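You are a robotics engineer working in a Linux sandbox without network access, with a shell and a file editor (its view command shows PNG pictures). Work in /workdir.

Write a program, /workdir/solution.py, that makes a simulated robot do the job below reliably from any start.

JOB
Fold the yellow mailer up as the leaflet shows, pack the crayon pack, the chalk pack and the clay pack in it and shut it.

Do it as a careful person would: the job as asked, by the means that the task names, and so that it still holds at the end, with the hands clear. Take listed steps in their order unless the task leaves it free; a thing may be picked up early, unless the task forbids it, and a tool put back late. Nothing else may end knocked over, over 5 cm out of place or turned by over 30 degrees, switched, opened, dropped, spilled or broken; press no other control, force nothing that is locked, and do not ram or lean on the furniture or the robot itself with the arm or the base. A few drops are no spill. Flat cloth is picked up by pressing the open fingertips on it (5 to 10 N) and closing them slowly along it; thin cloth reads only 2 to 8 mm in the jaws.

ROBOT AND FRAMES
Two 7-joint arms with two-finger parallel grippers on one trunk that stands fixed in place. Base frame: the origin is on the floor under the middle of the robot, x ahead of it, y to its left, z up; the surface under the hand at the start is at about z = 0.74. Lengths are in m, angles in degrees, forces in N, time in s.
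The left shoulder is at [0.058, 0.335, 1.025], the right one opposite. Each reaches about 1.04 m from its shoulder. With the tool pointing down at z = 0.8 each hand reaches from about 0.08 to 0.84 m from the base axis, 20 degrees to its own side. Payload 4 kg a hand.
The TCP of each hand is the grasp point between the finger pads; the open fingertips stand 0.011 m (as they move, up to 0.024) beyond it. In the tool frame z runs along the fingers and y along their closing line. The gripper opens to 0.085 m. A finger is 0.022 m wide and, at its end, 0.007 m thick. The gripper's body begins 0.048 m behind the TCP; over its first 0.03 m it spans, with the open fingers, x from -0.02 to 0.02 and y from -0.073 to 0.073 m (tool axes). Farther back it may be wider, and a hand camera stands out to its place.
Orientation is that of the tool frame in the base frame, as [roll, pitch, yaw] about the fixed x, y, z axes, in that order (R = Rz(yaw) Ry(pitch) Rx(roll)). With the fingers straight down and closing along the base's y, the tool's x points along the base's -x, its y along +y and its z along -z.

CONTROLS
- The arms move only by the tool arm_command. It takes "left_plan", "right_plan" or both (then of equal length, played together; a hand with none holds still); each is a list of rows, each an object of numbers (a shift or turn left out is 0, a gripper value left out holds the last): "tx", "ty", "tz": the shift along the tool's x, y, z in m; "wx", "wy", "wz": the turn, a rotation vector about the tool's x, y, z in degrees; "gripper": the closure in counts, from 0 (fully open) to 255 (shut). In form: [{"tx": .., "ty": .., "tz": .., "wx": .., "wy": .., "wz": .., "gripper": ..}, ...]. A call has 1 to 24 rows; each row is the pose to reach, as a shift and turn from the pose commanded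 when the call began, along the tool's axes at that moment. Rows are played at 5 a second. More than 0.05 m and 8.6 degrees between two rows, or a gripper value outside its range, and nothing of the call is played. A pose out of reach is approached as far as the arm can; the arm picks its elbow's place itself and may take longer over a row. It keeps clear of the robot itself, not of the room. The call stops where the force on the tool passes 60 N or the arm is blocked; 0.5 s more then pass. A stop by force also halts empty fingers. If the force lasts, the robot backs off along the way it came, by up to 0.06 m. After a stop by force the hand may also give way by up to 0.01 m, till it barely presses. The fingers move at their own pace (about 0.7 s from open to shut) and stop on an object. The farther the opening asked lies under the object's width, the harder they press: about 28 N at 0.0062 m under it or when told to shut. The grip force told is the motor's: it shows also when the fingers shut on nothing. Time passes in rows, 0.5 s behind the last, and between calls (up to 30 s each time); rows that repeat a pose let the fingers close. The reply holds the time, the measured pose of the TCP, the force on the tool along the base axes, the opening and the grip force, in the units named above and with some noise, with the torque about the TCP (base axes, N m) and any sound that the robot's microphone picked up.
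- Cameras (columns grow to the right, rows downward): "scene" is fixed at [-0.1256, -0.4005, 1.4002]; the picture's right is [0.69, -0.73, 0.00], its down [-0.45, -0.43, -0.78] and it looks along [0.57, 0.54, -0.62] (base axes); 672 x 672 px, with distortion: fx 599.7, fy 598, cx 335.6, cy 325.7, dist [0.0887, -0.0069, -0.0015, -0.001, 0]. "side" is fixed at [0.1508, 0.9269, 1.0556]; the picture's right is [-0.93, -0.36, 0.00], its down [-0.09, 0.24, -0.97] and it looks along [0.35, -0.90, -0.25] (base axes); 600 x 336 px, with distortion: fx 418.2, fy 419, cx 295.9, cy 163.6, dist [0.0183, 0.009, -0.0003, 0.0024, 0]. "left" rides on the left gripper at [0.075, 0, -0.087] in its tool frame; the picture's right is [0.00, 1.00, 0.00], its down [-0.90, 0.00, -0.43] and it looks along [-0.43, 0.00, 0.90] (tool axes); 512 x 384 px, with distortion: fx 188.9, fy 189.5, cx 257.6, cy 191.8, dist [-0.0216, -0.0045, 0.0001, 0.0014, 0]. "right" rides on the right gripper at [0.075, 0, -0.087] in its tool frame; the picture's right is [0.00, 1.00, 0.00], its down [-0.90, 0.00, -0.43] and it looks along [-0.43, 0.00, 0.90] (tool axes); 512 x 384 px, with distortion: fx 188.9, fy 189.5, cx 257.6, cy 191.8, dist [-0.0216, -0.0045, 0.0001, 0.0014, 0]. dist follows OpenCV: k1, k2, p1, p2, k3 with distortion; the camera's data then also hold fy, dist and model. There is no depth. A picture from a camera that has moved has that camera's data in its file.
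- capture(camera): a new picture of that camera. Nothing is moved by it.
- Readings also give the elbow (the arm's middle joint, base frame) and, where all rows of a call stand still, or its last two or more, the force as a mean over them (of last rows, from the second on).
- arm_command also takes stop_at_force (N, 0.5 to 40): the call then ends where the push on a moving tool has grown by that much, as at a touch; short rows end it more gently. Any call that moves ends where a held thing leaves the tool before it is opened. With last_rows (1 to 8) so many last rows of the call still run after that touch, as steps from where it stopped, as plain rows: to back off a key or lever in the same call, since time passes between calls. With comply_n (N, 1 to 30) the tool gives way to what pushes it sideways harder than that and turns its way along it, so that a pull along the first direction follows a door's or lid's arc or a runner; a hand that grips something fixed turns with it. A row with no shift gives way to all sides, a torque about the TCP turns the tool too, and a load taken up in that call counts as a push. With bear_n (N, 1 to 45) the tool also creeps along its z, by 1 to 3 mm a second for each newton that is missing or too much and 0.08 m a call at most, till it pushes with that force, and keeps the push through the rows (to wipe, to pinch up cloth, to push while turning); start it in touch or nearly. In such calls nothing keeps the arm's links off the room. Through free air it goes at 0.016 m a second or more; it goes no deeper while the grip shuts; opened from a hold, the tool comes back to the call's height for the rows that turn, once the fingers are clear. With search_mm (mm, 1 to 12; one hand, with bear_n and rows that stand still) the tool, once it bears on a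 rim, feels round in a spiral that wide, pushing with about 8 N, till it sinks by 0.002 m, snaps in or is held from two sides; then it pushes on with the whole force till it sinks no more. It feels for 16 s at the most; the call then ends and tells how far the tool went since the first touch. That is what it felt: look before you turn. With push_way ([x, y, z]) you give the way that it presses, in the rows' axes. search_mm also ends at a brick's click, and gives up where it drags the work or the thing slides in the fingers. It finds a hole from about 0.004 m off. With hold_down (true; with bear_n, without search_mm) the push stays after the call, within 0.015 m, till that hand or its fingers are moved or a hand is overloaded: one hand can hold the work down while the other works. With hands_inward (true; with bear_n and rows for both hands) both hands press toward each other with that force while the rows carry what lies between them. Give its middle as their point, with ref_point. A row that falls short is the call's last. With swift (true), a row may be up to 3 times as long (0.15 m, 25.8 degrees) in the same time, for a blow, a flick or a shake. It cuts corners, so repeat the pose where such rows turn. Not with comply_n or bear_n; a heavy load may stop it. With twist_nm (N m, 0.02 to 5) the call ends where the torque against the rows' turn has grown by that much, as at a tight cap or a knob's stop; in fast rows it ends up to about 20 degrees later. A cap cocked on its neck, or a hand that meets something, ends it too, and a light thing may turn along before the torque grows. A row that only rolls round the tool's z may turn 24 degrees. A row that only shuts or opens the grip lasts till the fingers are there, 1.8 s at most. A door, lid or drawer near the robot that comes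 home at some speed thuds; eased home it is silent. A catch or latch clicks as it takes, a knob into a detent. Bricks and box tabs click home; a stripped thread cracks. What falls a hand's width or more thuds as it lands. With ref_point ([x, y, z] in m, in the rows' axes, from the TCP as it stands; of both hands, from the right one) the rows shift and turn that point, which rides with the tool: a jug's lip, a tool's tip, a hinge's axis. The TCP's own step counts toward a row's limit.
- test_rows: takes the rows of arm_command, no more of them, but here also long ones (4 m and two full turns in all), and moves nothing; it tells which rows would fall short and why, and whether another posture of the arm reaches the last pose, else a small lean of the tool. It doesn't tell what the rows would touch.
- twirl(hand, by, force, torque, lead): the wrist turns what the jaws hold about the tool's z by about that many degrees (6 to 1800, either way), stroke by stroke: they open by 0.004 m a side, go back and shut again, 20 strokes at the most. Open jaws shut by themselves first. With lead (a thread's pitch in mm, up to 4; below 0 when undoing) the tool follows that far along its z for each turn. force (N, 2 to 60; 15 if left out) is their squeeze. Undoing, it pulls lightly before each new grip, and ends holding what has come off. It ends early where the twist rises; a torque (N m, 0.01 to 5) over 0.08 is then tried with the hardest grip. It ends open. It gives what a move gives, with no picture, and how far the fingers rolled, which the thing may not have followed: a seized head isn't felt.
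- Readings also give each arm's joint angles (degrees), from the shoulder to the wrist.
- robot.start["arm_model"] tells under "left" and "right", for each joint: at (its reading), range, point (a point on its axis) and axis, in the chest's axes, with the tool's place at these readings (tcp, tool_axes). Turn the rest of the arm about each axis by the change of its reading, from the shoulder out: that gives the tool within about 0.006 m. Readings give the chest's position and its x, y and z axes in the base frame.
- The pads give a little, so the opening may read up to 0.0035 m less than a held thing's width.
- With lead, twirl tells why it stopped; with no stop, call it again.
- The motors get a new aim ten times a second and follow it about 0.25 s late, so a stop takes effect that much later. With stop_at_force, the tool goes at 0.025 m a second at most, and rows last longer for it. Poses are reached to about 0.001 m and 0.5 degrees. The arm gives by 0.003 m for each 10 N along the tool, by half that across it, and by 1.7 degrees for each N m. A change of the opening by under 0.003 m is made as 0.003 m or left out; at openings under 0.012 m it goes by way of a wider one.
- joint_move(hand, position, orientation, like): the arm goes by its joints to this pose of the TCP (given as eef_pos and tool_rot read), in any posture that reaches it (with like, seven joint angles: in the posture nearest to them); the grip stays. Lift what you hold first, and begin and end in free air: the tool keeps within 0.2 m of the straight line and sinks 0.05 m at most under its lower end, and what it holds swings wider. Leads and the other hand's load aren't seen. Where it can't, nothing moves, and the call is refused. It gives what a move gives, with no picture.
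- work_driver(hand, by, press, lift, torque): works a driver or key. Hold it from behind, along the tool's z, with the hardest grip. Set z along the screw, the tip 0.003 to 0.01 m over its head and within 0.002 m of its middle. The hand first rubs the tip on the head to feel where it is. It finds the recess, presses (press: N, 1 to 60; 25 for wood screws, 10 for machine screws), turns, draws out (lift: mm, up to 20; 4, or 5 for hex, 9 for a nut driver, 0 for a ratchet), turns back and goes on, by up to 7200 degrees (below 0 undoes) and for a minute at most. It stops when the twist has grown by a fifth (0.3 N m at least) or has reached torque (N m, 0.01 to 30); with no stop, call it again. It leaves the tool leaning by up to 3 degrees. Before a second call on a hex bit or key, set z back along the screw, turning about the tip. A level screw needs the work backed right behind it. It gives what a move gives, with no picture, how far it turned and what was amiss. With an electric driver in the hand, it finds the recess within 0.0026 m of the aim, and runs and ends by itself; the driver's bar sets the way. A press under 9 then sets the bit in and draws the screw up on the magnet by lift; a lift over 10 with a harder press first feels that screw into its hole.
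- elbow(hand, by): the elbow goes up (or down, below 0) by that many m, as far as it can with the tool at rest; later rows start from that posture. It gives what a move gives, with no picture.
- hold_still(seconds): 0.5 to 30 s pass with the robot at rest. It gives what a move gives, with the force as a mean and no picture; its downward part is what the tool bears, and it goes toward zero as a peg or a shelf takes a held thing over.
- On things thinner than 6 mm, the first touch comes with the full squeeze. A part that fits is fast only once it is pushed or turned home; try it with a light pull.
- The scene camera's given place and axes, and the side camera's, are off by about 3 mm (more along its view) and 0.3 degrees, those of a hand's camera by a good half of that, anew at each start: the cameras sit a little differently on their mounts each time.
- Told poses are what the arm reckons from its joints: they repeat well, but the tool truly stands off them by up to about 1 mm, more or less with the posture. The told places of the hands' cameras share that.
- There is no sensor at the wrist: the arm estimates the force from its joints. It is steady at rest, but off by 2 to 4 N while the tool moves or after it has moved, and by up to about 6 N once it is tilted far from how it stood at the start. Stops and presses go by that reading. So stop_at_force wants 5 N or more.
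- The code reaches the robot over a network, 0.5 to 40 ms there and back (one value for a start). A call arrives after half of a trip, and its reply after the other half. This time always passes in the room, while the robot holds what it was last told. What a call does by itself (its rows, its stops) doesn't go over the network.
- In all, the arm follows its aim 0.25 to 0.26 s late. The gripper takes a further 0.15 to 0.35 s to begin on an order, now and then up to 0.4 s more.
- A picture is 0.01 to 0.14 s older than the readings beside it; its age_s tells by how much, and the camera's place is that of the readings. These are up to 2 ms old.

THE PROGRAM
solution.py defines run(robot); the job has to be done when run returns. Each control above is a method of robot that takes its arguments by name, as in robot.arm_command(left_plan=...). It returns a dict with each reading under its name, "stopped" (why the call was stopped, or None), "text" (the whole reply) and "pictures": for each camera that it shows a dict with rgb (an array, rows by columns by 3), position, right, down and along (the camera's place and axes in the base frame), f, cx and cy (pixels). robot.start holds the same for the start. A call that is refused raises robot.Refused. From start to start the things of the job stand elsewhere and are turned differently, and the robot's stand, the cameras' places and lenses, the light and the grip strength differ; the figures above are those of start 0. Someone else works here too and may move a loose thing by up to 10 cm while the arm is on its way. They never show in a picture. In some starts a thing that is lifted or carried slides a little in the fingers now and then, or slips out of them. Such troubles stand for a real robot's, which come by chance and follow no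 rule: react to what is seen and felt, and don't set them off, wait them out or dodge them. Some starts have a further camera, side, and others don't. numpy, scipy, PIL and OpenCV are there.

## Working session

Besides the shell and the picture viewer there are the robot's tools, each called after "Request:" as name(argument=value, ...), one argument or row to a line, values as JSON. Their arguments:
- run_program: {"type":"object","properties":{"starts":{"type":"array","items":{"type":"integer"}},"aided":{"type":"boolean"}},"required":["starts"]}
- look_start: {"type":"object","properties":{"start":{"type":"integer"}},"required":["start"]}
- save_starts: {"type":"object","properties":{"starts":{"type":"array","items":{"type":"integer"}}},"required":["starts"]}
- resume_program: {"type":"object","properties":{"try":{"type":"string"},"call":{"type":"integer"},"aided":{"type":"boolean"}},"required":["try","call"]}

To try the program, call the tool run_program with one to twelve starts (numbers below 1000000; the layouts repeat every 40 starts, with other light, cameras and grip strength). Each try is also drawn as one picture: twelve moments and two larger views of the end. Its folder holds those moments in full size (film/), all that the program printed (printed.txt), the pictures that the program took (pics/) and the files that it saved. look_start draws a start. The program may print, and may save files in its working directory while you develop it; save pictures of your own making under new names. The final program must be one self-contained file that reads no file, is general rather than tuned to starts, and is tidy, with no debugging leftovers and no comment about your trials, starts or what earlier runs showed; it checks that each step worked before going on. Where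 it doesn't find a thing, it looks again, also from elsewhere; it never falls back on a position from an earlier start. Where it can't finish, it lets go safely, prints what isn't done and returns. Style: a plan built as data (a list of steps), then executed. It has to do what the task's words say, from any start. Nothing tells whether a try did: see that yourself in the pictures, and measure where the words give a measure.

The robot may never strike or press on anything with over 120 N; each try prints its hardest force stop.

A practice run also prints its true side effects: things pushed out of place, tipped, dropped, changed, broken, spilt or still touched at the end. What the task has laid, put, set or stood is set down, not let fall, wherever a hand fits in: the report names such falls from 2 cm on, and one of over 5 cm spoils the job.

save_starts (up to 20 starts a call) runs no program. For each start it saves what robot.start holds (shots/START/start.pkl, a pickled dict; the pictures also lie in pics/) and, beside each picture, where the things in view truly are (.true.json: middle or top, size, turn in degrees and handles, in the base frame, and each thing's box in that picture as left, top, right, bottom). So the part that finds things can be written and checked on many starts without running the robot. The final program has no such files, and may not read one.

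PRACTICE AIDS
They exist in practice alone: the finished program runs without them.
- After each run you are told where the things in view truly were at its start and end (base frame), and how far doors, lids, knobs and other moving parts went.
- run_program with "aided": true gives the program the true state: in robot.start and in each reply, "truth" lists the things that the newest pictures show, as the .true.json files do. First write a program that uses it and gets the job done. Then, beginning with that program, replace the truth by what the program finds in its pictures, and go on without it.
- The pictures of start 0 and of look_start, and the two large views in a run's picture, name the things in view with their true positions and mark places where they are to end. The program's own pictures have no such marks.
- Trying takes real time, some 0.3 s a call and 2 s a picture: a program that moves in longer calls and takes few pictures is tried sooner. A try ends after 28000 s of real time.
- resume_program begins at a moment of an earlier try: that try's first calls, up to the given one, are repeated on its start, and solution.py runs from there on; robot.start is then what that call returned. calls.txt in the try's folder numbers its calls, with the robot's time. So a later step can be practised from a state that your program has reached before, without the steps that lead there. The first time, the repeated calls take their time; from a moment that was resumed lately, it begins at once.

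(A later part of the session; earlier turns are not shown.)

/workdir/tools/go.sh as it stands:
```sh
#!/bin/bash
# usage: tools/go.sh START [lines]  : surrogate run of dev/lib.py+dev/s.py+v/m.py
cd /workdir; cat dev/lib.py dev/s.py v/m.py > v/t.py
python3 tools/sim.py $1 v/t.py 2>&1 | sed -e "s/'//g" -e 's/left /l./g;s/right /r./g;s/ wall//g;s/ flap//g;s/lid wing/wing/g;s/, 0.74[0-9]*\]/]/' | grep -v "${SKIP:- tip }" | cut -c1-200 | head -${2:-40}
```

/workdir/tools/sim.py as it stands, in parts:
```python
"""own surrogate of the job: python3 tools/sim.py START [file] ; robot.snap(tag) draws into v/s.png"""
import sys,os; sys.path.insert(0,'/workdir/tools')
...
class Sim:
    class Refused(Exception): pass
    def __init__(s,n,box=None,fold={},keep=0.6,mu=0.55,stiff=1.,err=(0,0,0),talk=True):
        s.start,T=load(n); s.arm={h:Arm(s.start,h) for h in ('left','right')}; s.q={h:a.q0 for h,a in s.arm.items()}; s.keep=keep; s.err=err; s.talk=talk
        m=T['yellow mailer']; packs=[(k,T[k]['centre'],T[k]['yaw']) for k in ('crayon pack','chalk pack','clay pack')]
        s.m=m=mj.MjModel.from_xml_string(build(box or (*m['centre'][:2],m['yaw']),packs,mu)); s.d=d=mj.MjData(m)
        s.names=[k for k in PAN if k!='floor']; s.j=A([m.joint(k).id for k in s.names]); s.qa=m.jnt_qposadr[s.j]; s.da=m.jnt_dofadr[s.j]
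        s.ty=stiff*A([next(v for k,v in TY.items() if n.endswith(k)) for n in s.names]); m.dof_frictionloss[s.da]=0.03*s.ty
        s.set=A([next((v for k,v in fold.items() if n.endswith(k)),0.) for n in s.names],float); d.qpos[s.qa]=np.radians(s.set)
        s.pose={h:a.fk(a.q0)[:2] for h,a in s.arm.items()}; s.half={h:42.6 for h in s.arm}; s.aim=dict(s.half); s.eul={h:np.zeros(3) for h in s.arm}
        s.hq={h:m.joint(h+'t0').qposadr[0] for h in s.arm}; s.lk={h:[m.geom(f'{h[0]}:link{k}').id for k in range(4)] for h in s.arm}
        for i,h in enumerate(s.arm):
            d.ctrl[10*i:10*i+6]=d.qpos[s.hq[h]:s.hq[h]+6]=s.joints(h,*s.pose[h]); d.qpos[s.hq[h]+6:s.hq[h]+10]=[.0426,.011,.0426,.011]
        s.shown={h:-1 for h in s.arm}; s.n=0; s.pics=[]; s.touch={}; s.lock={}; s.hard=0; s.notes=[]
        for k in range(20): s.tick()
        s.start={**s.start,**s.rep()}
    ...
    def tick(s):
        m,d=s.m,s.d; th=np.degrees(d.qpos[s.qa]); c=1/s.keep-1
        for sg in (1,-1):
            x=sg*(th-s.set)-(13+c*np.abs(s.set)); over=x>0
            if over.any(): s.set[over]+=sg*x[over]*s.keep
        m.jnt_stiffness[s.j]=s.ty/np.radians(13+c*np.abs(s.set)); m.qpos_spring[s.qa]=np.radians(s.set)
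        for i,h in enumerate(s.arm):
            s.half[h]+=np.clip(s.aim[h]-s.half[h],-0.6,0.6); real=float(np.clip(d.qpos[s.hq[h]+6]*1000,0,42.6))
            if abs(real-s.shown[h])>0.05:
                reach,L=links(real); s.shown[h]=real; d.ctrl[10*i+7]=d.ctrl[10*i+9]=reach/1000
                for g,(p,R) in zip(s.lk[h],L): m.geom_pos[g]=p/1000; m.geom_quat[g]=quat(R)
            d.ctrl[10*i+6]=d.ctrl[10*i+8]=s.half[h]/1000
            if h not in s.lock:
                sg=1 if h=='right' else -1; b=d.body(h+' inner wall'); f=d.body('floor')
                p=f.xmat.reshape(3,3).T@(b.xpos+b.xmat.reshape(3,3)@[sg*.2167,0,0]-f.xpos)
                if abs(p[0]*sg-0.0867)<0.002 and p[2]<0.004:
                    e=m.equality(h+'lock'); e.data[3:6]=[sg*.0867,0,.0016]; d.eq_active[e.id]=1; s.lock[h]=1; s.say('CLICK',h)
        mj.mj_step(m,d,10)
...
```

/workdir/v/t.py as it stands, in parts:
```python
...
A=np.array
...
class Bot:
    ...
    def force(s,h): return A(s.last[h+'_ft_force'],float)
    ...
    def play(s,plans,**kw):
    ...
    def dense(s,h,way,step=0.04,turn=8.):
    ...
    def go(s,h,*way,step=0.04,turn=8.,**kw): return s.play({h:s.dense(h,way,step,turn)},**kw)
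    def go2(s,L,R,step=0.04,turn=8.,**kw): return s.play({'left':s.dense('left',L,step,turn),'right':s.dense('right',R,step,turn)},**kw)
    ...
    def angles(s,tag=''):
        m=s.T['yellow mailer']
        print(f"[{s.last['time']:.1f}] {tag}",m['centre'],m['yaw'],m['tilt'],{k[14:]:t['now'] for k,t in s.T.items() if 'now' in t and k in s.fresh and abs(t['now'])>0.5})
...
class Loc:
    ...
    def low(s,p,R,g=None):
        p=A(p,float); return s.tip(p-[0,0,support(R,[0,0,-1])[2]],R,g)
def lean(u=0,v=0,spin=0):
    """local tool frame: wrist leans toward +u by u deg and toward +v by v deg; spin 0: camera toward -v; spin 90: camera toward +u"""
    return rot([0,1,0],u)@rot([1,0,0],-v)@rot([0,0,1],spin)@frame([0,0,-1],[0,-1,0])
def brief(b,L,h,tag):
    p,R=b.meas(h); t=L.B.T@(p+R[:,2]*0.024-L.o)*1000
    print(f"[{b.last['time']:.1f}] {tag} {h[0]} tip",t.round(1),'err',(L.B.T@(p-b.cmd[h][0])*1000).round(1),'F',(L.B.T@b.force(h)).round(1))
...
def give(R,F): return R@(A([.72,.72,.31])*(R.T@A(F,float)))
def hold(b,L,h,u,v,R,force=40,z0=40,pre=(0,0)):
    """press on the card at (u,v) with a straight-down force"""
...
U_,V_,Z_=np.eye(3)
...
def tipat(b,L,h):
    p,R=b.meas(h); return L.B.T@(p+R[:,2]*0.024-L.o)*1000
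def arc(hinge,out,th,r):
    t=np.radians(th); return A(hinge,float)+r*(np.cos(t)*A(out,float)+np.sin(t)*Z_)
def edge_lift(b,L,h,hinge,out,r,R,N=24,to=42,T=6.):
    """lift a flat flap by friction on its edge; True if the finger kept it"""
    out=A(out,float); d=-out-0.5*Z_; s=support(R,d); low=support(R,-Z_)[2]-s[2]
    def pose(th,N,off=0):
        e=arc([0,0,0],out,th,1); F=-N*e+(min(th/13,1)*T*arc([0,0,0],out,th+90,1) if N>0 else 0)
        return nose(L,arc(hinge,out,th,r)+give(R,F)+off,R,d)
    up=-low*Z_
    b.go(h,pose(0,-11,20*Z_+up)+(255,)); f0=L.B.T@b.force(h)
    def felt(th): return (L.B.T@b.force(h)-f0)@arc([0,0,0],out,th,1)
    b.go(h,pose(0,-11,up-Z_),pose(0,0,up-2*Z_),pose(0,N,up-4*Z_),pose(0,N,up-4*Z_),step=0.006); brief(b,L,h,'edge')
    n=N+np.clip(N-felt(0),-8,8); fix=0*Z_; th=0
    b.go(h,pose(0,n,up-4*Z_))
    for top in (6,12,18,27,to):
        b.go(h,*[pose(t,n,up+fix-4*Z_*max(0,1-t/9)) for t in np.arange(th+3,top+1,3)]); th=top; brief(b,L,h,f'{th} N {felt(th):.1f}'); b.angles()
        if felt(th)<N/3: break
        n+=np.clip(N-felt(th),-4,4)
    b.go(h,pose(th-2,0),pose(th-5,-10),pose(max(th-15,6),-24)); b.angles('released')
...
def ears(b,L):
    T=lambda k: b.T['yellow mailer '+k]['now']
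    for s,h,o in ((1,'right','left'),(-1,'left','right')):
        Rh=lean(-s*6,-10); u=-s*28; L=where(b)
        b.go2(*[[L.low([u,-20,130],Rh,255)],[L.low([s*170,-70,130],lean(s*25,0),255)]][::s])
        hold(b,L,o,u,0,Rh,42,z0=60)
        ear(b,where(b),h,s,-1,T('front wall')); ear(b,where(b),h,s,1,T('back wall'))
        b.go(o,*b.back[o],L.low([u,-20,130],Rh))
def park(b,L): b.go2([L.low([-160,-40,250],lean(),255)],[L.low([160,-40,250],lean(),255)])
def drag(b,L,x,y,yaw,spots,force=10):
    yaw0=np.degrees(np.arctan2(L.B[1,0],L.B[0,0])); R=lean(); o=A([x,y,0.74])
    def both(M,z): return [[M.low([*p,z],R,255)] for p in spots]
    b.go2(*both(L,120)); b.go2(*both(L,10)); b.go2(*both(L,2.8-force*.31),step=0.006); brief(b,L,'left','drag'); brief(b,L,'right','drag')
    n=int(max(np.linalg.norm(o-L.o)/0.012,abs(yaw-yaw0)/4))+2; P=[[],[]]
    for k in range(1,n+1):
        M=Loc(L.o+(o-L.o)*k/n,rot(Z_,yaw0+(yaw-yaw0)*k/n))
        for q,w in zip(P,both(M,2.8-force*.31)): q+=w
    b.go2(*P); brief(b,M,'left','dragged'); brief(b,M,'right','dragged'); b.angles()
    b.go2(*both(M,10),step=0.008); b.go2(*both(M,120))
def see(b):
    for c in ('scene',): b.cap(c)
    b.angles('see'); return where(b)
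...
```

Request:
run_program(
  starts=[0],
  aided=true,
)

```text
start 0: the program ran to its end; ended at 161 s after 95 calls; force stops 0; side effects: none; picture: runs/022_start0/film.png
truly, at the start (base frame, m): yellow mailer middle [0.352, 0.209, 0.741], turned -52.0 degrees; crayon pack middle [0.304, -0.157, 0.753], turned -74.0 degrees; yellow mailer inside top [0.355, 0.211, 0.743], turned -52.0 degrees; chalk pack middle [0.382, -0.14, 0.753], turned -83.0 degrees; clay pack middle [0.46, -0.123, 0.753], turned -75.0 degrees; yellow mailer lid middle [0.475, 0.304, 0.741], turned to -0.0 degrees (shut 90.0, open 0.0); yellow mailer right lid wing middle [0.538, 0.222, 0.741], turned to 0.0 degrees (shut 90.0, open 0.0); yellow mailer back wall middle [0.414, 0.257, 0.741], turned to -0.0 degrees (shut 90.0, open 0.0); yellow mailer right back ear middle [0.481, 0.168, 0.741], turned to 0.0 degrees (shut 90.0, open 0.0); yellow mailer tuck flap middle [0.533, 0.349, 0.741], turned to -0.0 degrees (shut 90.0, open 0.0); yellow mailer right outer wall middle [0.427, 0.111, 0.741], turned to -0.0 degrees (shut 90.0, open 0.0); yellow mailer left lid wing middle [0.411, 0.386, 0.741], turned to 0.0 degrees (shut 90.0, open 0.0); yellow mailer left back ear middle [0.345, 0.344, 0.741], turned to 0.0 degrees (shut 90.0, open 0.0); yellow mailer right wall top middle [0.448, 0.086, 0.741], turned to -0.0 degrees (shut 90.0, open 0.0); yellow mailer right inner wall middle [0.467, 0.06, 0.741], turned to -0.0 degrees (shut 90.0, open 0.0); green plug middle [0.477, -0.327, 0.746], turned -90.0 degrees
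truly, at the end (base frame, m): yellow mailer middle [0.418, 0.221, 0.741], turned -93.0 degrees; crayon pack middle [0.304, -0.157, 0.753], turned -74.0 degrees; yellow mailer inside top [0.422, 0.221, 0.743], turned -93.0 degrees; chalk pack middle [0.382, -0.14, 0.753], turned -83.0 degrees; clay pack middle [0.46, -0.123, 0.753], turned -75.0 degrees; yellow mailer left back ear middle [0.469, 0.308, 0.777], turned to 90.6 degrees (shut 90.0, open 0.0); yellow mailer left lid wing middle [0.53, 0.318, 0.831], turned to 0.1 degrees (shut 90.0, open 0.0); yellow mailer left wall top middle [0.426, 0.376, 0.742], turned to -0.0 degrees (shut 90.0, open 0.0); yellow mailer left outer wall middle [0.424, 0.344, 0.742], turned to 0.0 degrees (shut 90.0, open 0.0); yellow mailer left inner wall middle [0.428, 0.408, 0.742], turned to 0.0 degrees (shut 90.0, open 0.0); yellow mailer lid middle [0.524, 0.215, 0.831], turned to 0.3 degrees (shut 90.0, open 0.0); yellow mailer right back ear middle [0.459, 0.128, 0.777], turned to 88.7 degrees (shut 90.0, open 0.0); yellow mailer left front ear middle [0.347, 0.336, 0.742], turned to 0.0 degrees (shut 90.0, open 0.0); yellow mailer back wall middle [0.483, 0.217, 0.766], turned to 56.9 degrees (shut 90.0, open 0.0); yellow mailer right lid wing middle [0.519, 0.112, 0.831], turned to 0.2 degrees (shut 90.0, open 0.0); yellow mailer tuck flap middle [0.556, 0.213, 0.896], turned to 20.2 degrees (shut 90.0, open 0.0)
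truly, parts that move: yellow mailer lid turns from 90 (shut) to 0 (open) degrees: -0 at the start, -0 to 14.3 on the way, 0.3 at the end; yellow mailer right lid wing turns from 90 (shut) to 0 (open) degrees: 0 at the start, 0 to 0.2 on the way, 0.2 at the end; yellow mailer back wall turns from 90 (shut) to 0 (open) degrees: -0 at the start, -0 to 145 on the way, 56.9 at the end; yellow mailer right back ear turns from 90 (shut) to 0 (open) degrees: 0 at the start, -16.6 to 172 on the way, 88.7 at the end; yellow mailer tuck flap turns from 90 (shut) to 0 (open) degrees: -0 at the start, -0 to 46.6 on the way, 20.2 at the end; yellow mailer right outer wall turns from 90 (shut) to 0 (open) degrees: -0 at the start, -0.3 to 0.1 on the way, 0 at the end; yellow mailer left lid wing turns from 90 (shut) to 0 (open) degrees: 0 at the start, 0 to 0.1 on the way, 0.1 at the end; yellow mailer left back ear turns from 90 (shut) to 0 (open) degrees: 0 at the start, -16.6 to 172 on the way, 90.6 at the end
, 'left back ear': -4.6, 'front wall': 0.7}
[118.4] released [0.419, 0.221, 0.741] -93.0 0 {'back wall': 73.7, 'left back ear': -4.6, 'front wall': 0.7}
[123.2] 60 r tip [119.3  29.7  17.7] err [ 0.1  0.1 -0.4] F [1.4 0.1 0.6]
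[123.2]  [0.419, 0.221, 0.741] -93.0 0 {'back wall': 81.6, 'right back ear': 54.6, 'left back ear': -4.6, 'front wall': 0.7}
[125.1] 130 r tip [72.7 21.6 17.5] err [-0.3 -0.3 -0.2] F [ 2.  -2.6  1.5]
[125.1]  [0.419, 0.221, 0.741] -93.0 0 {'back wall': 76.9, 'right back ear': 135.8, 'left back ear': -4.6, 'front wall': 0.7}
[126.7] 180 r tip [54.2 45.8 15.5] err [ 0.1 -0.2 -0.4] F [ 1.4 -4.8  1.5]
[126.7]  [0.419, 0.221, 0.741] -93.0 0 {'back wall': 46.4, 'right back ear': 172.0, 'left back ear': -4.6, 'front wall': 0.7}
[129.6] released [0.419, 0.221, 0.741] -93.0 0 {'back wall': 58.1, 'right back ear': 88.8, 'left back ear': -4.6, 'front wall': 0.7}
[137.3] hold r tip [28.6  0.5  4.1] err [-3.1  4.8 19.8] F [ 2.3  1.3 29.8]
[141.0] 60 l tip [-119.5  -63.7   18.8] err [-0.4 -0.1  0.8] F [-0.  -1.5  1.4]
[141.0]  [0.418, 0.221, 0.741] -93.0 0 {'back wall': 58.2, 'right back ear': 88.7, 'front wall': 0.7}
[143.0] 130 l tip [-68.5 -63.5  18.3] err [0.1 0.  0.6] F [-0.6 -1.2  0.6]
[143.0]  [0.418, 0.221, 0.741] -93.0 0 {'back wall': 58.2, 'right back ear': 88.7, 'front wall': 0.7}
[144.5] 180 l tip [-54.5 -64.1  16.4] err [-0.6 -0.2  0.3] F [ 0.3 -0.7  0.8]
[144.5]  [0.418, 0.221, 0.741] -93.0 0 {'back wall': 58.2, 'right back ear': 88.7, 'left back ear': -4.6, 'front wall': 0.7}
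[148.0] released [0.418, 0.221, 0.741] -93.0 0 {'back wall': 58.2, 'right back ear': 88.7, 'front wall': 0.7}
[152.3] 60 l tip [-119.9   37.4   18.5] err [0.3 0.8 0.5] F [0.1 1.7 1.6]
[152.3]  [0.418, 0.221, 0.741] -93.0 0 {'back wall': 83.3, 'right back ear': 88.7, 'left back ear': 47.2, 'front wall': 0.7}
[154.2] 130 l tip [-71.4  30.6  18.2] err [0.3 0.6 0.6] F [-1.  -2.9  1.3]
[154.2]  [0.418, 0.221, 0.741] -93.0 0 {'back wall': 70.5, 'right back ear': 88.7, 'left back ear': 147.8, 'front wall': 0.7}
[155.8] 180 l tip [-53.5  51.2  16.4] err [ 0.5 -0.4  0.4] F [-0.2 -5.   3.1]
[155.8]  [0.418, 0.221, 0.741] -93.0 0 {'back wall': 36.9, 'right back ear': 88.7, 'left back ear': 172.0, 'front wall': 0.7}
[158.5] released [0.418, 0.221, 0.741] -93.0 0 {'back wall': 56.6, 'right back ear': 88.7, 'left back ear': 90.6, 'front wall': 0.7}
[161.0] see [0.418, 0.221, 0.741] -93.0 0 {'back wall': 56.9, 'right back ear': 88.7, 'tuck flap': 20.2, 'left back ear': 90.6}
```

```bash
cd /workdir; head -42 runs/022_start0/printed.txt | cut -c1-150; grep -E 'drag|see' runs/022_start0/printed.txt | tail -8 | cut -c1-150
```

```text
[0.0] see [0.352, 0.209, 0.741] -52.0 0 {}
[6.2] drag l tip [-60.1 170.4   2.9] err [0.  0.3 3.2] F [-1.2 -2.9  7.8]
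[6.2] drag r tip [124.4  -0.    2.7] err [-0.6 -0.   3. ] F [-0.4 -2.5  6. ]
[9.3] dragged l tip [-61.4 170.5   2.9] err [-1.2  0.5  3.2] F [-4.5 -3.4  5.5]
[9.3] dragged r tip [125.    2.    2.6] err [-0.   2.   2.9] F [0.5 2.8 7.2]
[9.3]  [0.35, 0.217, 0.741] -84.0 0 {}
[12.2] see [0.35, 0.217, 0.742] -85.0 0 {}
[17.6] hold l tip [-0.6  1.7  7.1] err [ 3.3  6.2 15.3] F [ 3.4  5.3 40.5]
[22.1] edge r tip [  20.9 -118.4    0.8] err [ -0.4 -16.5   3.4] F [  5.4 -23.6  10.1]
[23.7] 6 N 22.2 r tip [  21.1 -118.6    3.4] err [ -0.2 -17.3  -2.9] F [  3.4 -22.7  -0.7]
[23.7]  [0.35, 0.217, 0.741] -84.0 0 {'front wall': 2.4}
[24.8] 12 N -0.6 r tip [ 20.6 -97.5  13.4] err [-0.5  0.4 -0.2] F [0.1 0.5 1.9]
[24.8]  [0.353, 0.218, 0.741] -84.0 0 {'front wall': 0.7}
[26.0] released [0.353, 0.218, 0.741] -84.0 0 {'front wall': 0.7}
[30.1] 80 r tip [ 31.4 -69.   46.2] err [0.5 0.4 0.6] F [ 0.1 -1.   0.9]
[30.1]  [0.353, 0.218, 0.741] -84.0 0 {'front wall': 0.7}
[31.6] 130 r tip [ 30.6 -29.2  38.6] err [-0.3  0.5  0.2] F [-0.3 -2.5  3.4]
[31.6]  [0.353, 0.218, 0.741] -84.0 0 {'front wall': 0.7}
[32.8] 140 r tip [ 30.5 -23.2  32.9] err [-0.4  0.6  0.3] F [-1.2 -2.   3.8]
[32.8]  [0.353, 0.218, 0.741] -84.0 0 {'front wall': 0.7}
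[33.9] 150 r tip [ 30.6 -18.5  26.3] err [-0.3  0.7  0.4] F [-0.6 -1.5  2.5]
[33.9]  [0.353, 0.218, 0.741] -84.0 0 {'front wall': 0.7}
[35.2] 160 r tip [ 30.  -14.8  18.9] err [-0.8  1.   0.4] F [ 1.  -0.8  2.8]
[35.2]  [0.352, 0.218, 0.741] -84.0 0 {'front wall': 0.7}
[38.3] released [0.352, 0.218, 0.741] -84.0 0 {'front wall': 0.7}
[39.6] see [0.351, 0.218, 0.742] -84.0 0 {'front wall': 0.7}
[46.4] hold r tip [ 11.8 182.2   4.6] err [-9.4 -2.2 25.7] F [-2.2 -9.7 33. ]
[50.8] edge l tip [-12.5 267.5   0.4] err [-0.6 12.   6.2] F [ 2.6 19.5  2.1]
[50.8]  [0.353, 0.216, 0.742] -83.0 0 {}
[52.1] th12 l tip [-12.8 266.2  10.4] err [-0.8 12.   4.9] F [ 1.8 18.7 -0.7]
[52.1]  [0.352, 0.215, 0.742] -83.0 0 {'tuck flap': 11.0}
[53.5] th24 l tip [-12.8 262.7  21.1] err [-0.9 13.   6.7] F [ 2.  20.   0.6]
[53.5]  [0.352, 0.214, 0.742] -83.0 0 {'tuck flap': 23.0}
[55.4] th45 l tip [-12.9 250.8  38.8] err [-0.9 12.7 10.8] F [ 1.3 16.1 11. ]
[55.4]  [0.352, 0.214, 0.742] -83.0 0 {'tuck flap': 46.6}
[56.5] released [0.352, 0.214, 0.742] -83.0 0 {'tuck flap': 19.1}
[62.8] hold r tip [149.5  20.6   3.9] err [-6.8  4.  17.2] F [-1. -1. 35.]
[62.8]  [0.352, 0.214, 0.742] -83.0 0 {'tuck flap': 19.1}
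[67.2] 20 l tip [ 55.1 249.6  54.4] err [0.1 0.7 0.7] F [-0.3  2.  -2.1]
[67.2]  [0.352, 0.214, 0.742] -83.0 0 {'lid': 7.3, 'back wall': 8.2, 'tuck flap': 26.6, 'front wall': 0.7}
[69.6] 56 l tip [ 54.7 172.8 152.6] err [-0.3  0.3  1. ] F [0.5 2.2 0.3]
[69.6]  [0.352, 0.214, 0.742] -83.0 0 {'lid': 14.3, 'back wall': 36.7, 'tuck flap': 33.9, 'front wall': 0.7}
[39.6] see [0.351, 0.218, 0.742] -84.0 0 {'front wall': 0.7}
[92.0] see [0.351, 0.214, 0.742] -83.0 0 {'lid': 0.6, 'back wall': 77.9, 'right back ear': -4.6, 'tuck flap': 20.2}
[96.2] drag l tip [-170.6    0.7    2.8] err [-0.6  0.7  3.1] F [-0.  -0.3  8.3]
[96.2] drag r tip [170.3  -0.3   2.5] err [ 0.3 -0.3  2.8] F [ 1.2 -2.5  7.7]
[98.3] dragged l tip [-170.    -0.5    2.8] err [-0.  -0.4  3.1] F [-0.2 -4.9  8.8]
[98.3] dragged r tip [169.2  -1.1   2.6] err [-0.8 -1.1  2.9] F [ 1.  -3.5  9. ]
[101.2] see [0.419, 0.221, 0.742] -93.0 0 {'right back ear': -4.6, 'left back ear': -4.6}
[161.0] see [0.418, 0.221, 0.741] -93.0 0 {'back wall': 56.9, 'right back ear': 88.7, 'tuck flap': 20.2, 'left back ear': 90.6}
```

```bash
cd /workdir
python3 - <<'EOF'
s=open('dev/lib.py').read()
s=s[:s.index('def edge_lift')]
s+='''def edge_lift(b,L,h,o,hinge,out,r,spot,Rh,N=22,to=42):
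    """hand o holds the card down at spot; hand h lifts a flat flap by friction on its edge; True if the finger kept it"""
    out=A(out,float); R=lean(); half=11 if out[1] else 7; H=A(hinge,float)
    def e(th): return arc([0,0,0],out,th,1)
    def tip(p): return L.tip(p+half*out,R,255)
    def both(a,c,**k): return b.go2(*((a,c) if h=='left' else (c,a)),**k)
    p=H+r*out
    both([tip(p+8*out+60*Z_)],[L.low([*spot,60],Rh,255)])
    b.go(h,tip(p+8*out+10*Z_)); hold(b,L,o,*spot,Rh,44,z0=10); f0=L.B.T@b.force(h); held=b.cmd[o]
    brace=(held[0]+L.B@give(Rh,0.45*N*out)/1000,held[1])
    def felt(th): return (L.B.T@b.force(h)-f0)@e(th)
    down=(3+6*max(0,out[1]))*Z_
    b.go(h,tip(p+8*out-1.5*Z_),tip(p-2*Z_),step=0.006)
    p=p+give(R,-N*out)-down
    b.play({h:b.dense(h,[tip(p)],0.004),o:b.dense(o,[brace],0.004*0.45)}); b.go(h,tip(p)); brief(b,L,h,f'edge N {felt(0):.1f}')
    th=0; kept=True
    while th<to-3 and kept:
        step=min(6 if th<16 else 12,to-th); fix=np.clip(0.6*(N-felt(th)),-4,4)
        way=[p+r*(e(t)-e(th))+give(R,-N*(e(t)-e(th))-fix*e(t)) for t in np.linspace(th,th+step,int(np.ceil(step/3))+1)[1:]]
        b.go(h,*map(tip,way)); p=way[-1]; q=tipat(b,L,h)-half*out-H; th=max(0,np.degrees(np.arctan2(q[2],q@out)))
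        kept=felt(th)>N/3; print(f"   th {th:.1f} r {np.linalg.norm(q):.1f} N {felt(th):.1f} T {-felt(th+90):.1f}",{k[14:]:t['now'] for k,t in b.T.items() if abs(t.get('now',0))>0.5 and k in b.fresh})
    q=H+q
    b.play({h:b.dense(h,[tip(q)],0.006),o:b.dense(o,[held],0.003)})
    b.go(h,tip(q+8*out-3*Z_),tip(H+(r+14)*out+(q[2]-6)*Z_+8*Z_*(not kept)),tip(H+(r+14)*out+70*Z_),step=0.02); b.go(o,*b.back[o],L.low([*spot,60],Rh)); b.angles('released')
    return kept
'''
open('dev/lib.py','w').write(s)
s=open('dev/s.py').read()
s+='''def lifts(b):
    for s,h,o in ((1,'right','left'),(-1,'left','right')):
        L=see(b); edge_lift(b,L,h,o,[s*156,0,0],s*U_,64,(s*132,0),lean(-s*30,0),16,50)
    L=see(b); edge_lift(b,L,'left','right',[-12,202.5,0],V_,54,(10,180),lean(38,0),21,46)
    L=see(b); b.go2([L.low([-100,100,120],lean())],[L.low([120,-40,120],lean())]); edge_lift(b,L,'right','left',[30,-49,0],-V_,58.5,(12,2),lean(-24,28),22,42)
'''
s=s.replace("def drag(b,L,x,y,yaw,spots,force=10)","def drag(b,L,x,y,yaw,spots,force=20)")
open('dev/s.py','w').write(s)
s=open('tools/sim.py').read()
s=s.replace("m.dof_frictionloss[s.da]=0.03*s.ty","m.dof_frictionloss[s.da]=0.02*s.ty").replace("m.jnt_stiffness[s.j]=s.ty/np.radians(13+c*np.abs(s.set));","fr=s.ty*np.minimum(0.12,0.02+np.abs(s.set)/400); m.dof_frictionloss[s.da]=fr; m.jnt_stiffness[s.j]=(s.ty-fr)/np.radians(13+c*np.abs(s.set));").replace("keep=0.6,","keep=0.515,")
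open('tools/sim.py','w').write(s)
EOF
cat > v/m.py <<'EOF'
def run(robot):
    b=Bot(robot); L=see(b); drag(b,L,L.o[0],0.23,-95,((-60,170),(125,0))); L=see(b); drag(b,L,L.o[0],0.23,-95,((-60,170),(125,0)),10); lifts(b); see(b)
EOF
SKIP=' tip ' tools/go.sh 0 200 | grep -E '##|see|sim|Error|released'; cp v/t.py solution.py
```

```text
[0.2] see [0.352, 0.209] -52.0 0.0 {}
[8.6] see [0.3495, 0.2283] -91.4 0.0 {}
[13.0] see [0.3493, 0.2295] -94.2 0.0 {}
   ## call 28 [] {r:wedge>r.inner: 4.5}
   ## call 29 [] {r:wedge>r.inner: 4.0}
[28.2] released [0.3493, 0.2294] -94.2 0.0 {r.inner: 13.6}
[28.2] see [0.3493, 0.2294] -94.2 0.0 {r.inner: 13.6}
   ## call 45 [] {l:wedge>l.inner: 4.4}
   ## call 46 [] {l:wedge>l.inner: 4.0}
[44.0] released [0.3493, 0.2295] -94.2 0.0 {r.inner: 13.6, l.inner: 13.6}
[44.0] see [0.3493, 0.2295] -94.2 0.0 {r.inner: 13.6, l.inner: 13.6}
[61.6] released [0.3496, 0.2278] -93.7 0.0 {tuck: 17.9, r.inner: 13.6, l.inner: 13.6}
[61.6] see [0.3496, 0.2278] -93.7 0.0 {tuck: 17.9, r.inner: 13.6, l.inner: 13.6}
[78.3] released [0.3493, 0.2278] -93.6 0.0 {front: 15.5, tuck: 17.9, r.inner: 13.6, l.inner: 13.6}
[78.3] see [0.3493, 0.2278] -93.6 0.0 {front: 15.5, tuck: 17.9, r.inner: 13.6, l.inner: 13.6}
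sim 86 calls 78 s; real 22 hardest 44
```

Request:
run_program(
  starts=[9,0],
  aided=true,
)

```text
start 9: the program ran to its end; ended at 110 s after 89 calls; force stops 0; side effects: none; picture: runs/023_start9/film.png
truly, at the start (base frame, m): yellow mailer middle [0.391, 0.214, 0.741], turned -124.0 degrees; crayon pack middle [0.373, -0.167, 0.753], turned -78.0 degrees; yellow mailer inside top [0.394, 0.212, 0.743], turned -124.0 degrees; chalk pack middle [0.453, -0.155, 0.753], turned -87.0 degrees; clay pack middle [0.532, -0.144, 0.753], turned -79.0 degrees; yellow mailer left back ear middle [0.517, 0.264, 0.741], turned to 0.0 degrees (shut 90.0, open 0.0); yellow mailer left outer wall middle [0.46, 0.316, 0.741], turned to -0.0 degrees (shut 90.0, open 0.0); yellow mailer back wall middle [0.456, 0.17, 0.741], turned to -0.0 degrees (shut 90.0, open 0.0); yellow mailer left lid wing middle [0.578, 0.213, 0.741], turned to 0.0 degrees (shut 90.0, open 0.0); yellow mailer left wall top middle [0.478, 0.344, 0.741], turned to -0.0 degrees (shut 90.0, open 0.0); yellow mailer lid middle [0.52, 0.128, 0.741], turned to -0.0 degrees (shut 90.0, open 0.0); yellow mailer left inner wall middle [0.496, 0.37, 0.741], turned to -0.0 degrees (shut 90.0, open 0.0); yellow mailer left front ear middle [0.389, 0.35, 0.741], turned to -0.0 degrees (shut 90.0, open 0.0); yellow mailer front wall middle [0.326, 0.258, 0.741], turned to 0.0 degrees (shut 90.0, open 0.0); yellow mailer tuck flap middle [0.581, 0.087, 0.741], turned to -0.0 degrees (shut 90.0, open 0.0); art goods tray middle [0.453, -0.155, 0.747], turned -82.0 degrees
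truly, at the end (base frame, m): yellow mailer middle [0.397, 0.23, 0.742], turned -95.0 degrees; crayon pack middle [0.373, -0.167, 0.753], turned -78.0 degrees; yellow mailer inside top [0.401, 0.23, 0.743], turned -95.0 degrees; chalk pack middle [0.453, -0.155, 0.753], turned -87.0 degrees; clay pack middle [0.532, -0.144, 0.753], turned -79.0 degrees; yellow mailer front wall middle [0.32, 0.237, 0.75], turned to 17.0 degrees (shut 90.0, open 0.0); yellow mailer back wall middle [0.475, 0.223, 0.742], turned to 0.0 degrees (shut 90.0, open 0.0); yellow mailer right front ear middle [0.312, 0.126, 0.75], turned to 0.0 degrees (shut 90.0, open 0.0); yellow mailer right outer wall middle [0.387, 0.107, 0.742], turned to 0.1 degrees (shut 90.0, open 0.0); yellow mailer right back ear middle [0.464, 0.113, 0.742], turned to 0.1 degrees (shut 90.0, open 0.0); yellow mailer left outer wall middle [0.408, 0.353, 0.742], turned to 0.1 degrees (shut 90.0, open 0.0); yellow mailer left back ear middle [0.483, 0.334, 0.742], turned to 0.0 degrees (shut 90.0, open 0.0); yellow mailer left front ear middle [0.331, 0.347, 0.75], turned to 0.1 degrees (shut 90.0, open 0.0); yellow mailer lid middle [0.552, 0.217, 0.742], turned to -0.0 degrees (shut 90.0, open 0.0); yellow mailer right wall top middle [0.384, 0.075, 0.742], turned to 1.1 degrees (shut 90.0, open 0.0); yellow mailer left wall top middle [0.41, 0.385, 0.742], turned to 0.6 degrees (shut 90.0, open 0.0)
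truly, parts that move: yellow mailer left back ear turns from 90 (shut) to 0 (open) degrees: 0 at the start, 0 to 0 on the way, 0 at the end; yellow mailer left outer wall turns from 90 (shut) to 0 (open) degrees: -0 at the start, -0.1 to 0.1 on the way, 0.1 at the end; yellow mailer back wall turns from 90 (shut) to 0 (open) degrees: -0 at the start, -0 to -0 on the way, 0 at the end; yellow mailer left lid wing turns from 90 (shut) to 0 (open) degrees: 0 at the start, 0 to 0.1 on the way, 0.1 at the end; yellow mailer left wall top turns from 90 (shut) to 0 (open) degrees: -0 at the start, -0 to 12.1 on the way, 0.6 at the end; yellow mailer lid turns from 90 (shut) to 0 (open) degrees: -0 at the start, -0 to -0 on the way, -0 at the end; yellow mailer left inner wall turns from 90 (shut) to 0 (open) degrees: -0 at the start, -0.1 to 46.6 on the way, 19.7 at the end; yellow mailer left front ear turns from 90 (shut) to 0 (open) degrees: -0 at the start, -0 to 0.1 on the way, 0.1 at the end
.1  1.8 26.3] F [-3.8 -1.1 27.5]
[51.8] edge N 14.5 l tip [-224.2    0.6    0.2] err [-8.3  0.5  3.2] F [-14.8  -0.7   4.4]
   th 3.9 r 60.6 N 14.9 T 0.1 {'left wall top': 1.8, 'left inner wall': 2.2}
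   th 11.2 r 60.8 N 14.6 T 2.9 {'left wall top': 4.9, 'left inner wall': 6.1}
   th 17.1 r 60.8 N 15.1 T 3.2 {'left wall top': 7.5, 'left inner wall': 9.5}
   th 29.5 r 60.6 N 15.6 T 4.1 {'left wall top': 12.1, 'left inner wall': 16.9}
   th 42.6 r 60.6 N 15.2 T 3.9 {'left wall top': 8.3, 'left inner wall': 34.5}
   th 50.4 r 60.4 N 14.4 T 3.0 {'left wall top': 4.7, 'left inner wall': 46.6}
[63.2] released [0.396, 0.231, 0.742] -97.0 0 {'left wall top': 0.7, 'left inner wall': 19.7}
[63.2] see [0.396, 0.231, 0.742] -97.0 0 {'left wall top': 0.7, 'left inner wall': 19.7}
[70.1] hold r tip [ 10.5 180.8   5.2] err [-9.9  1.8 28.2] F [-3.9 -2.9 35.2]
[73.8] edge N 21.7 l tip [-11.7 266.5   0.4] err [ 0.3 13.2  9.4] F [-0.1 20.8  4.8]
   th 2.0 r 51.9 N 21.2 T 1.5 {'tuck flap': 1.4, 'right wall top': 1.3}
   th 7.2 r 51.7 N 23.2 T 5.7 {'tuck flap': 6.7, 'right wall top': 1.3}
   th 12.5 r 51.7 N 19.4 T 5.0 {'tuck flap': 11.9, 'right wall top': 1.3}
   th 19.8 r 52.2 N 19.9 T 5.6 {'tuck flap': 18.9, 'right wall top': 1.3}
   th 32.1 r 52.5 N 18.5 T 5.0 {'tuck flap': 31.3, 'right wall top': 1.3}
   th 44.2 r 52.8 N 17.3 T 4.7 {'tuck flap': 43.5, 'right wall top': 1.3}
[85.7] released [0.395, 0.229, 0.742] -96.0 0 {'tuck flap': 17.9, 'right wall top': 1.3}
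[85.7] see [0.395, 0.229, 0.742] -96.0 0 {'tuck flap': 17.9, 'right wall top': 1.3}
[95.5] hold l tip [12.3  3.4  7.1] err [ 6.6  3.  16.3] F [ 1.9 -0.9 38. ]
[98.9] edge N 18.6 r tip [  28.9 -119.4    0.5] err [ -1.2 -16.2   3.5] F [  1.5 -18.7   9.9]
   th 0.6 r 56.3 N 15.9 T 1.5 {'left wall top': 0.6, 'right wall top': 1.1}
   th 6.1 r 56.1 N 17.5 T 5.5 {'left wall top': 0.6, 'front wall': 5.3, 'right wall top': 1.1}
   th 10.9 r 56.1 N 19.4 T 6.2 {'left wall top': 0.6, 'front wall': 9.8, 'right wall top': 1.1}
   th 17.1 r 56.2 N 19.3 T 8.7 {'left wall top': 0.6, 'front wall': 15.9, 'right wall top': 1.1}
   th 31.8 r 56.8 N 18.9 T 8.8 {'left wall top': 0.6, 'front wall': 30.0, 'right wall top': 1.1}
   th 44.2 r 57.3 N 21.0 T 7.9 {'left wall top': 0.6, 'front wall': 42.1, 'right wall top': 1.1}
[109.8] released [0.397, 0.23, 0.742] -95.0 0 {'left wall top': 0.6, 'front wall': 17.0, 'right wall top': 1.1}
[109.8] see [0.397, 0.23, 0.742] -95.0 0 {'left wall top': 0.6, 'front wall': 17.0, 'right wall top': 1.1}

start 0: the program ran to its end; ended at 106 s after 89 calls; force stops 0; side effects: none; picture: runs/023_start0/film.png
truly, at the start (base frame, m): yellow mailer middle [0.352, 0.209, 0.741], turned -52.0 degrees; crayon pack middle [0.304, -0.157, 0.753], turned -74.0 degrees; yellow mailer inside top [0.355, 0.211, 0.743], turned -52.0 degrees; chalk pack middle [0.382, -0.14, 0.753], turned -83.0 degrees; clay pack middle [0.46, -0.123, 0.753], turned -75.0 degrees; yellow mailer lid middle [0.475, 0.304, 0.741], turned to -0.0 degrees (shut 90.0, open 0.0); yellow mailer right lid wing middle [0.538, 0.222, 0.741], turned to 0.0 degrees (shut 90.0, open 0.0); yellow mailer back wall middle [0.414, 0.257, 0.741], turned to -0.0 degrees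 (shut 90.0, open 0.0); yellow mailer right back ear middle [0.481, 0.168, 0.741], turned to 0.0 degrees (shut 90.0, open 0.0); yellow mailer tuck flap middle [0.533, 0.349, 0.741], turned to -0.0 degrees (shut 90.0, open 0.0); yellow mailer right outer wall middle [0.427, 0.111, 0.741], turned to -0.0 degrees (shut 90.0, open 0.0); yellow mailer left lid wing middle [0.411, 0.386, 0.741], turned to 0.0 degrees (shut 90.0, open 0.0); yellow mailer left back ear middle [0.345, 0.344, 0.741], turned to 0.0 degrees (shut 90.0, open 0.0); yellow mailer right wall top middle [0.448, 0.086, 0.741], turned to -0.0 degrees (shut 90.0, open 0.0); yellow mailer right inner wall middle [0.467, 0.06, 0.741], turned to -0.0 degrees (shut 90.0, open 0.0); green plug middle [0.477, -0.327, 0.746], turned -90.0 degrees
truly, at the end (base frame, m): yellow mailer middle [0.354, 0.224, 0.742], turned -91.0 degrees; crayon pack middle [0.304, -0.157, 0.753], turned -74.0 degrees; yellow mailer inside top [0.358, 0.224, 0.743], turned -91.0 degrees; chalk pack middle [0.382, -0.14, 0.753], turned -83.0 degrees; clay pack middle [0.46, -0.123, 0.753], turned -75.0 degrees; yellow mailer front wall middle [0.277, 0.226, 0.75], turned to 17.5 degrees (shut 90.0, open 0.0); yellow mailer back wall middle [0.432, 0.223, 0.742], turned to 0.0 degrees (shut 90.0, open 0.0); yellow mailer right front ear middle [0.276, 0.114, 0.75], turned to 0.0 degrees (shut 90.0, open 0.0); yellow mailer right outer wall middle [0.351, 0.101, 0.742], turned to 0.1 degrees (shut 90.0, open 0.0); yellow mailer right back ear middle [0.428, 0.112, 0.742], turned to 0.1 degrees (shut 90.0, open 0.0); yellow mailer left outer wall middle [0.356, 0.347, 0.742], turned to 0.1 degrees (shut 90.0, open 0.0); yellow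 mailer left back ear middle [0.433, 0.334, 0.742], turned to 0.1 degrees (shut 90.0, open 0.0); yellow mailer left front ear middle [0.28, 0.337, 0.75], turned to 0.0 degrees (shut 90.0, open 0.0); yellow mailer lid middle [0.509, 0.221, 0.742], turned to -0.0 degrees (shut 90.0, open 0.0); yellow mailer right wall top middle [0.351, 0.068, 0.742], turned to 1.0 degrees (shut 90.0, open 0.0); yellow mailer left wall top middle [0.356, 0.38, 0.742], turned to 0.8 degrees (shut 90.0, open 0.0)
truly, parts that move: yellow mailer lid turns from 90 (shut) to 0 (open) degrees: -0 at the start, -0 to -0 on the way, -0 at the end; yellow mailer right lid wing turns from 90 (shut) to 0 (open) degrees: 0 at the start, 0 to 0.3 on the way, 0.3 at the end; yellow mailer back wall turns from 90 (shut) to 0 (open) degrees: -0 at the start, -0 to -0 on the way, 0 at the end; yellow mailer right back ear turns from 90 (shut) to 0 (open) degrees: 0 at the start, 0 to 0.1 on the way, 0.1 at the end; yellow mailer tuck flap turns from 90 (shut) to 0 (open) degrees: -0 at the start, -0 to 46.2 on the way, 19.3 at the end; yellow mailer right outer wall turns from 90 (shut) to 0 (open) degrees: -0 at the start, -0.1 to 0.1 on the way, 0.1 at the end; yellow mailer left lid wing turns from 90 (shut) to 0 (open) degrees: 0 at the start, 0 to 0.1 on the way, 0.1 at the end; yellow mailer left back ear turns from 90 (shut) to 0 (open) degrees: 0 at the start, 0 to 0.1 on the way, 0.1 at the end
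] err [-8.1  0.2  2.9] F [-15.7  -2.5   6.6]
   th 4.1 r 60.4 N 14.6 T 2.5 {'left wall top': 1.9, 'left inner wall': 2.4}
   th 10.5 r 60.4 N 15.1 T 4.0 {'left wall top': 4.6, 'left inner wall': 5.9}
   th 17.1 r 60.3 N 14.8 T 3.7 {'left wall top': 7.4, 'left inner wall': 9.5}
   th 29.1 r 60.3 N 15.3 T 5.3 {'left wall top': 11.8, 'left inner wall': 16.6}
   th 42.0 r 60.6 N 13.0 T 4.7 {'left wall top': 8.7, 'left inner wall': 33.4}
   th 50.5 r 59.9 N 14.0 T 4.7 {'left wall top': 3.7, 'left inner wall': 47.5}
[58.4] released [0.352, 0.226, 0.742] -92.0 0 {'left wall top': 0.8, 'left inner wall': 20.2}
[58.4] see [0.352, 0.226, 0.742] -92.0 0 {'left wall top': 0.8, 'left inner wall': 20.2}
[66.8] hold r tip [ 11.1 179.5   4.5] err [-8.9  2.3 26.3] F [-2.  -3.5 33.8]
[70.4] edge N 22.9 l tip [-11.8 266.4   0.4] err [ 0.1 13.1  9.4] F [ 1.4 21.6  6.7]
   th 1.8 r 52.3 N 22.6 T -0.8 {'tuck flap': 1.4, 'right wall top': 1.0}
   th 6.2 r 52.4 N 21.2 T 1.7 {'tuck flap': 5.9, 'right wall top': 1.0}
   th 12.1 r 52.2 N 20.1 T 4.2 {'tuck flap': 11.6, 'right wall top': 1.0}
   th 18.1 r 52.2 N 19.8 T 5.3 {'tuck flap': 17.7, 'right wall top': 1.0}
   th 30.4 r 52.7 N 19.8 T 7.3 {'tuck flap': 29.7, 'right wall top': 1.0}
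   th 42.7 r 52.8 N 17.1 T 6.5 {'tuck flap': 42.2, 'right wall top': 1.0}
   th 46.6 r 53.2 N 18.7 T 6.7 {'tuck flap': 46.2, 'right wall top': 1.0}
[82.5] released [0.352, 0.224, 0.742] -92.0 0 {'tuck flap': 19.3, 'right wall top': 1.0}
[82.5] see [0.352, 0.224, 0.742] -92.0 0 {'tuck flap': 19.3, 'right wall top': 1.0}
[91.5] hold l tip [11.1  3.2  7.6] err [ 2.6  1.3 14.5] F [ 1.8 -2.8 39. ]
[94.9] edge N 20.2 r tip [  28.8 -119.     0. ] err [ -1.2 -15.9   3. ] F [  4.4 -20.5  10. ]
   th 0.7 r 56.5 N 17.3 T -0.3 {'right wall top': 1.0, 'left wall top': 0.8}
   th 5.6 r 56.4 N 19.4 T 3.2 {'right wall top': 1.0, 'front wall': 5.1, 'left wall top': 0.8}
   th 11.4 r 56.4 N 18.9 T 4.9 {'right wall top': 1.0, 'front wall': 10.6, 'left wall top': 0.8}
   th 17.8 r 56.4 N 19.6 T 6.8 {'right wall top': 1.0, 'front wall': 16.8, 'left wall top': 0.8}
   th 30.9 r 56.8 N 21.6 T 5.9 {'right wall top': 1.0, 'front wall': 29.4, 'left wall top': 0.8}
   th 45.4 r 57.5 N 21.6 T 6.1 {'right wall top': 1.0, 'front wall': 43.8, 'left wall top': 0.8}
[105.5] released [0.354, 0.224, 0.742] -91.0 0 {'right wall top': 1.0, 'front wall': 17.5, 'left wall top': 0.8}
[105.5] see [0.354, 0.224, 0.742] -91.0 0 {'right wall top': 1.0, 'front wall': 17.5, 'left wall top': 0.8}
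```

```bash
cd /workdir; for d in runs/023_start9 runs/023_start0; do head -26 $d/printed.txt | grep -v 'drag [lr]' | cut -c1-130; done
```

```text
[0.0] see [0.391, 0.214, 0.741] -124.0 0 {}
[7.5] dragged l tip [-54.9 173.5   2.9] err [5.  3.2 6.3] F [ 3.9  1.1 10.9]
[7.5] dragged r tip [122.5  -2.5   2.9] err [-2.3 -2.5  6.3] F [ 0.3 -5.1 12.7]
[7.5]  [0.396, 0.231, 0.741] -102.0 0 {}
[10.3] see [0.396, 0.23, 0.742] -101.0 0 {}
[15.1] dragged l tip [-57.4 171.8   2.9] err [2.4 1.6 3.2] F [ 1.7 -0.1  4.4]
[15.1] dragged r tip [122.7  -1.1   2.9] err [-2.2 -1.   3.2] F [-1.1 -2.   5.7]
[15.1]  [0.397, 0.232, 0.741] -97.0 0 {}
[18.1] see [0.397, 0.232, 0.742] -97.0 0 {}
[25.5] hold l tip [130.9   0.8   3.1] err [ 2.9  1.5 15.4] F [ 2.5 -1.4 40.2]
[28.7] edge N 17.2 r tip [224.1   1.    0. ] err [8.2 0.9 3. ] F [16.3 -1.4 14.9]
   th 0.0 r 60.8 N 12.8 T -0.2 {}
   th 6.2 r 60.4 N 14.3 T 2.6 {'right wall top': 2.9, 'right inner wall': 3.4}
   th 12.0 r 60.4 N 14.7 T 2.5 {'right wall top': 5.5, 'right inner wall': 6.7}
   th 18.4 r 60.4 N 15.4 T 2.9 {'right wall top': 8.2, 'right inner wall': 10.2}
   th 32.6 r 60.5 N 15.8 T 4.5 {'right wall top': 12.5, 'right inner wall': 19.7}
   th 46.1 r 60.5 N 13.8 T 3.8 {'right wall top': 7.8, 'right inner wall': 38.7}
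   th 51.7 r 60.2 N 14.9 T 3.7 {'right wall top': 4.6, 'right inner wall': 47.7}
[39.9] released [0.396, 0.232, 0.742] -97.0 0 {'right wall top': 1.3, 'right inner wall': 20.3}
[39.9] see [0.396, 0.232, 0.742] -97.0 0 {'right wall top': 1.3, 'right inner wall': 20.3}
[48.6] hold r tip [-130.8    1.     3.8] err [-9.1  1.8 26.3] F [-3.8 -1.1 27.5]
[51.8] edge N 14.5 l tip [-224.2    0.6    0.2] err [-8.3  0.5  3.2] F [-14.8  -0.7   4.4]
[0.0] see [0.352, 0.209, 0.741] -52.0 0 {}
[8.2] dragged l tip [-63.1 170.4   2.9] err [-2.9  0.4  6.3] F [-6.9 -4.5 12.4]
[8.2] dragged r tip [123.7   3.6   2.8] err [-1.2  3.4  6.2] F [ 2.7  4.2 12. ]
[8.2]  [0.353, 0.221, 0.741] -85.0 0 {}
[10.5] see [0.352, 0.22, 0.742] -86.0 0 {}
[15.0] dragged l tip [-61.9 169.6   2.7] err [-1.8 -0.5  3. ] F [-3.4 -4.1  7.1]
[15.0] dragged r tip [124.9   2.6   2.6] err [-0.   2.5  2.9] F [2.5 4.7 6.7]
[15.0]  [0.353, 0.226, 0.742] -92.0 0 {}
[17.3] see [0.353, 0.226, 0.742] -92.0 0 {}
[23.8] hold l tip [131.3  -0.2   3.2] err [ 2.1  2.  14.9] F [ 0.7 -1.5 44.9]
[27.0] edge N 14.2 r tip [224.4   0.1  -0.3] err [8.5 0.1 2.7] F [13.6 -2.2 15. ]
   th 0.3 r 60.8 N 12.8 T -2.1 {'right wall top': 0.9}
   th 6.7 r 60.6 N 15.2 T -0.3 {'right wall top': 3.2, 'right inner wall': 4.1}
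   th 13.1 r 60.4 N 17.0 T 1.4 {'right wall top': 5.9, 'right inner wall': 7.4}
   th 19.7 r 60.3 N 16.1 T 2.5 {'right wall top': 8.9, 'right inner wall': 11.0}
   th 33.1 r 60.8 N 15.1 T 1.8 {'right wall top': 12.3, 'right inner wall': 20.9}
   th 47.2 r 60.4 N 13.6 T 3.9 {'right wall top': 8.3, 'right inner wall': 39.7}
[37.3] released [0.352, 0.227, 0.742] -92.0 0 {'right wall top': 1.0, 'right inner wall': 15.7}
[37.3] see [0.352, 0.227, 0.742] -92.0 0 {'right wall top': 1.0, 'right inner wall': 15.7}
[44.6] hold r tip [-131.2   -0.2    3.1] err [-9.3  0.5 25.5] F [-0.1 -3.1 29.5]
[47.8] edge N 16.6 l tip [-224.     0.2   -0.1] err [-8.1  0.2  2.9] F [-15.7  -2.5   6.6]
   th 4.1 r 60.4 N 14.6 T 2.5 {'left wall top': 1.9, 'left inner wall': 2.4}
```

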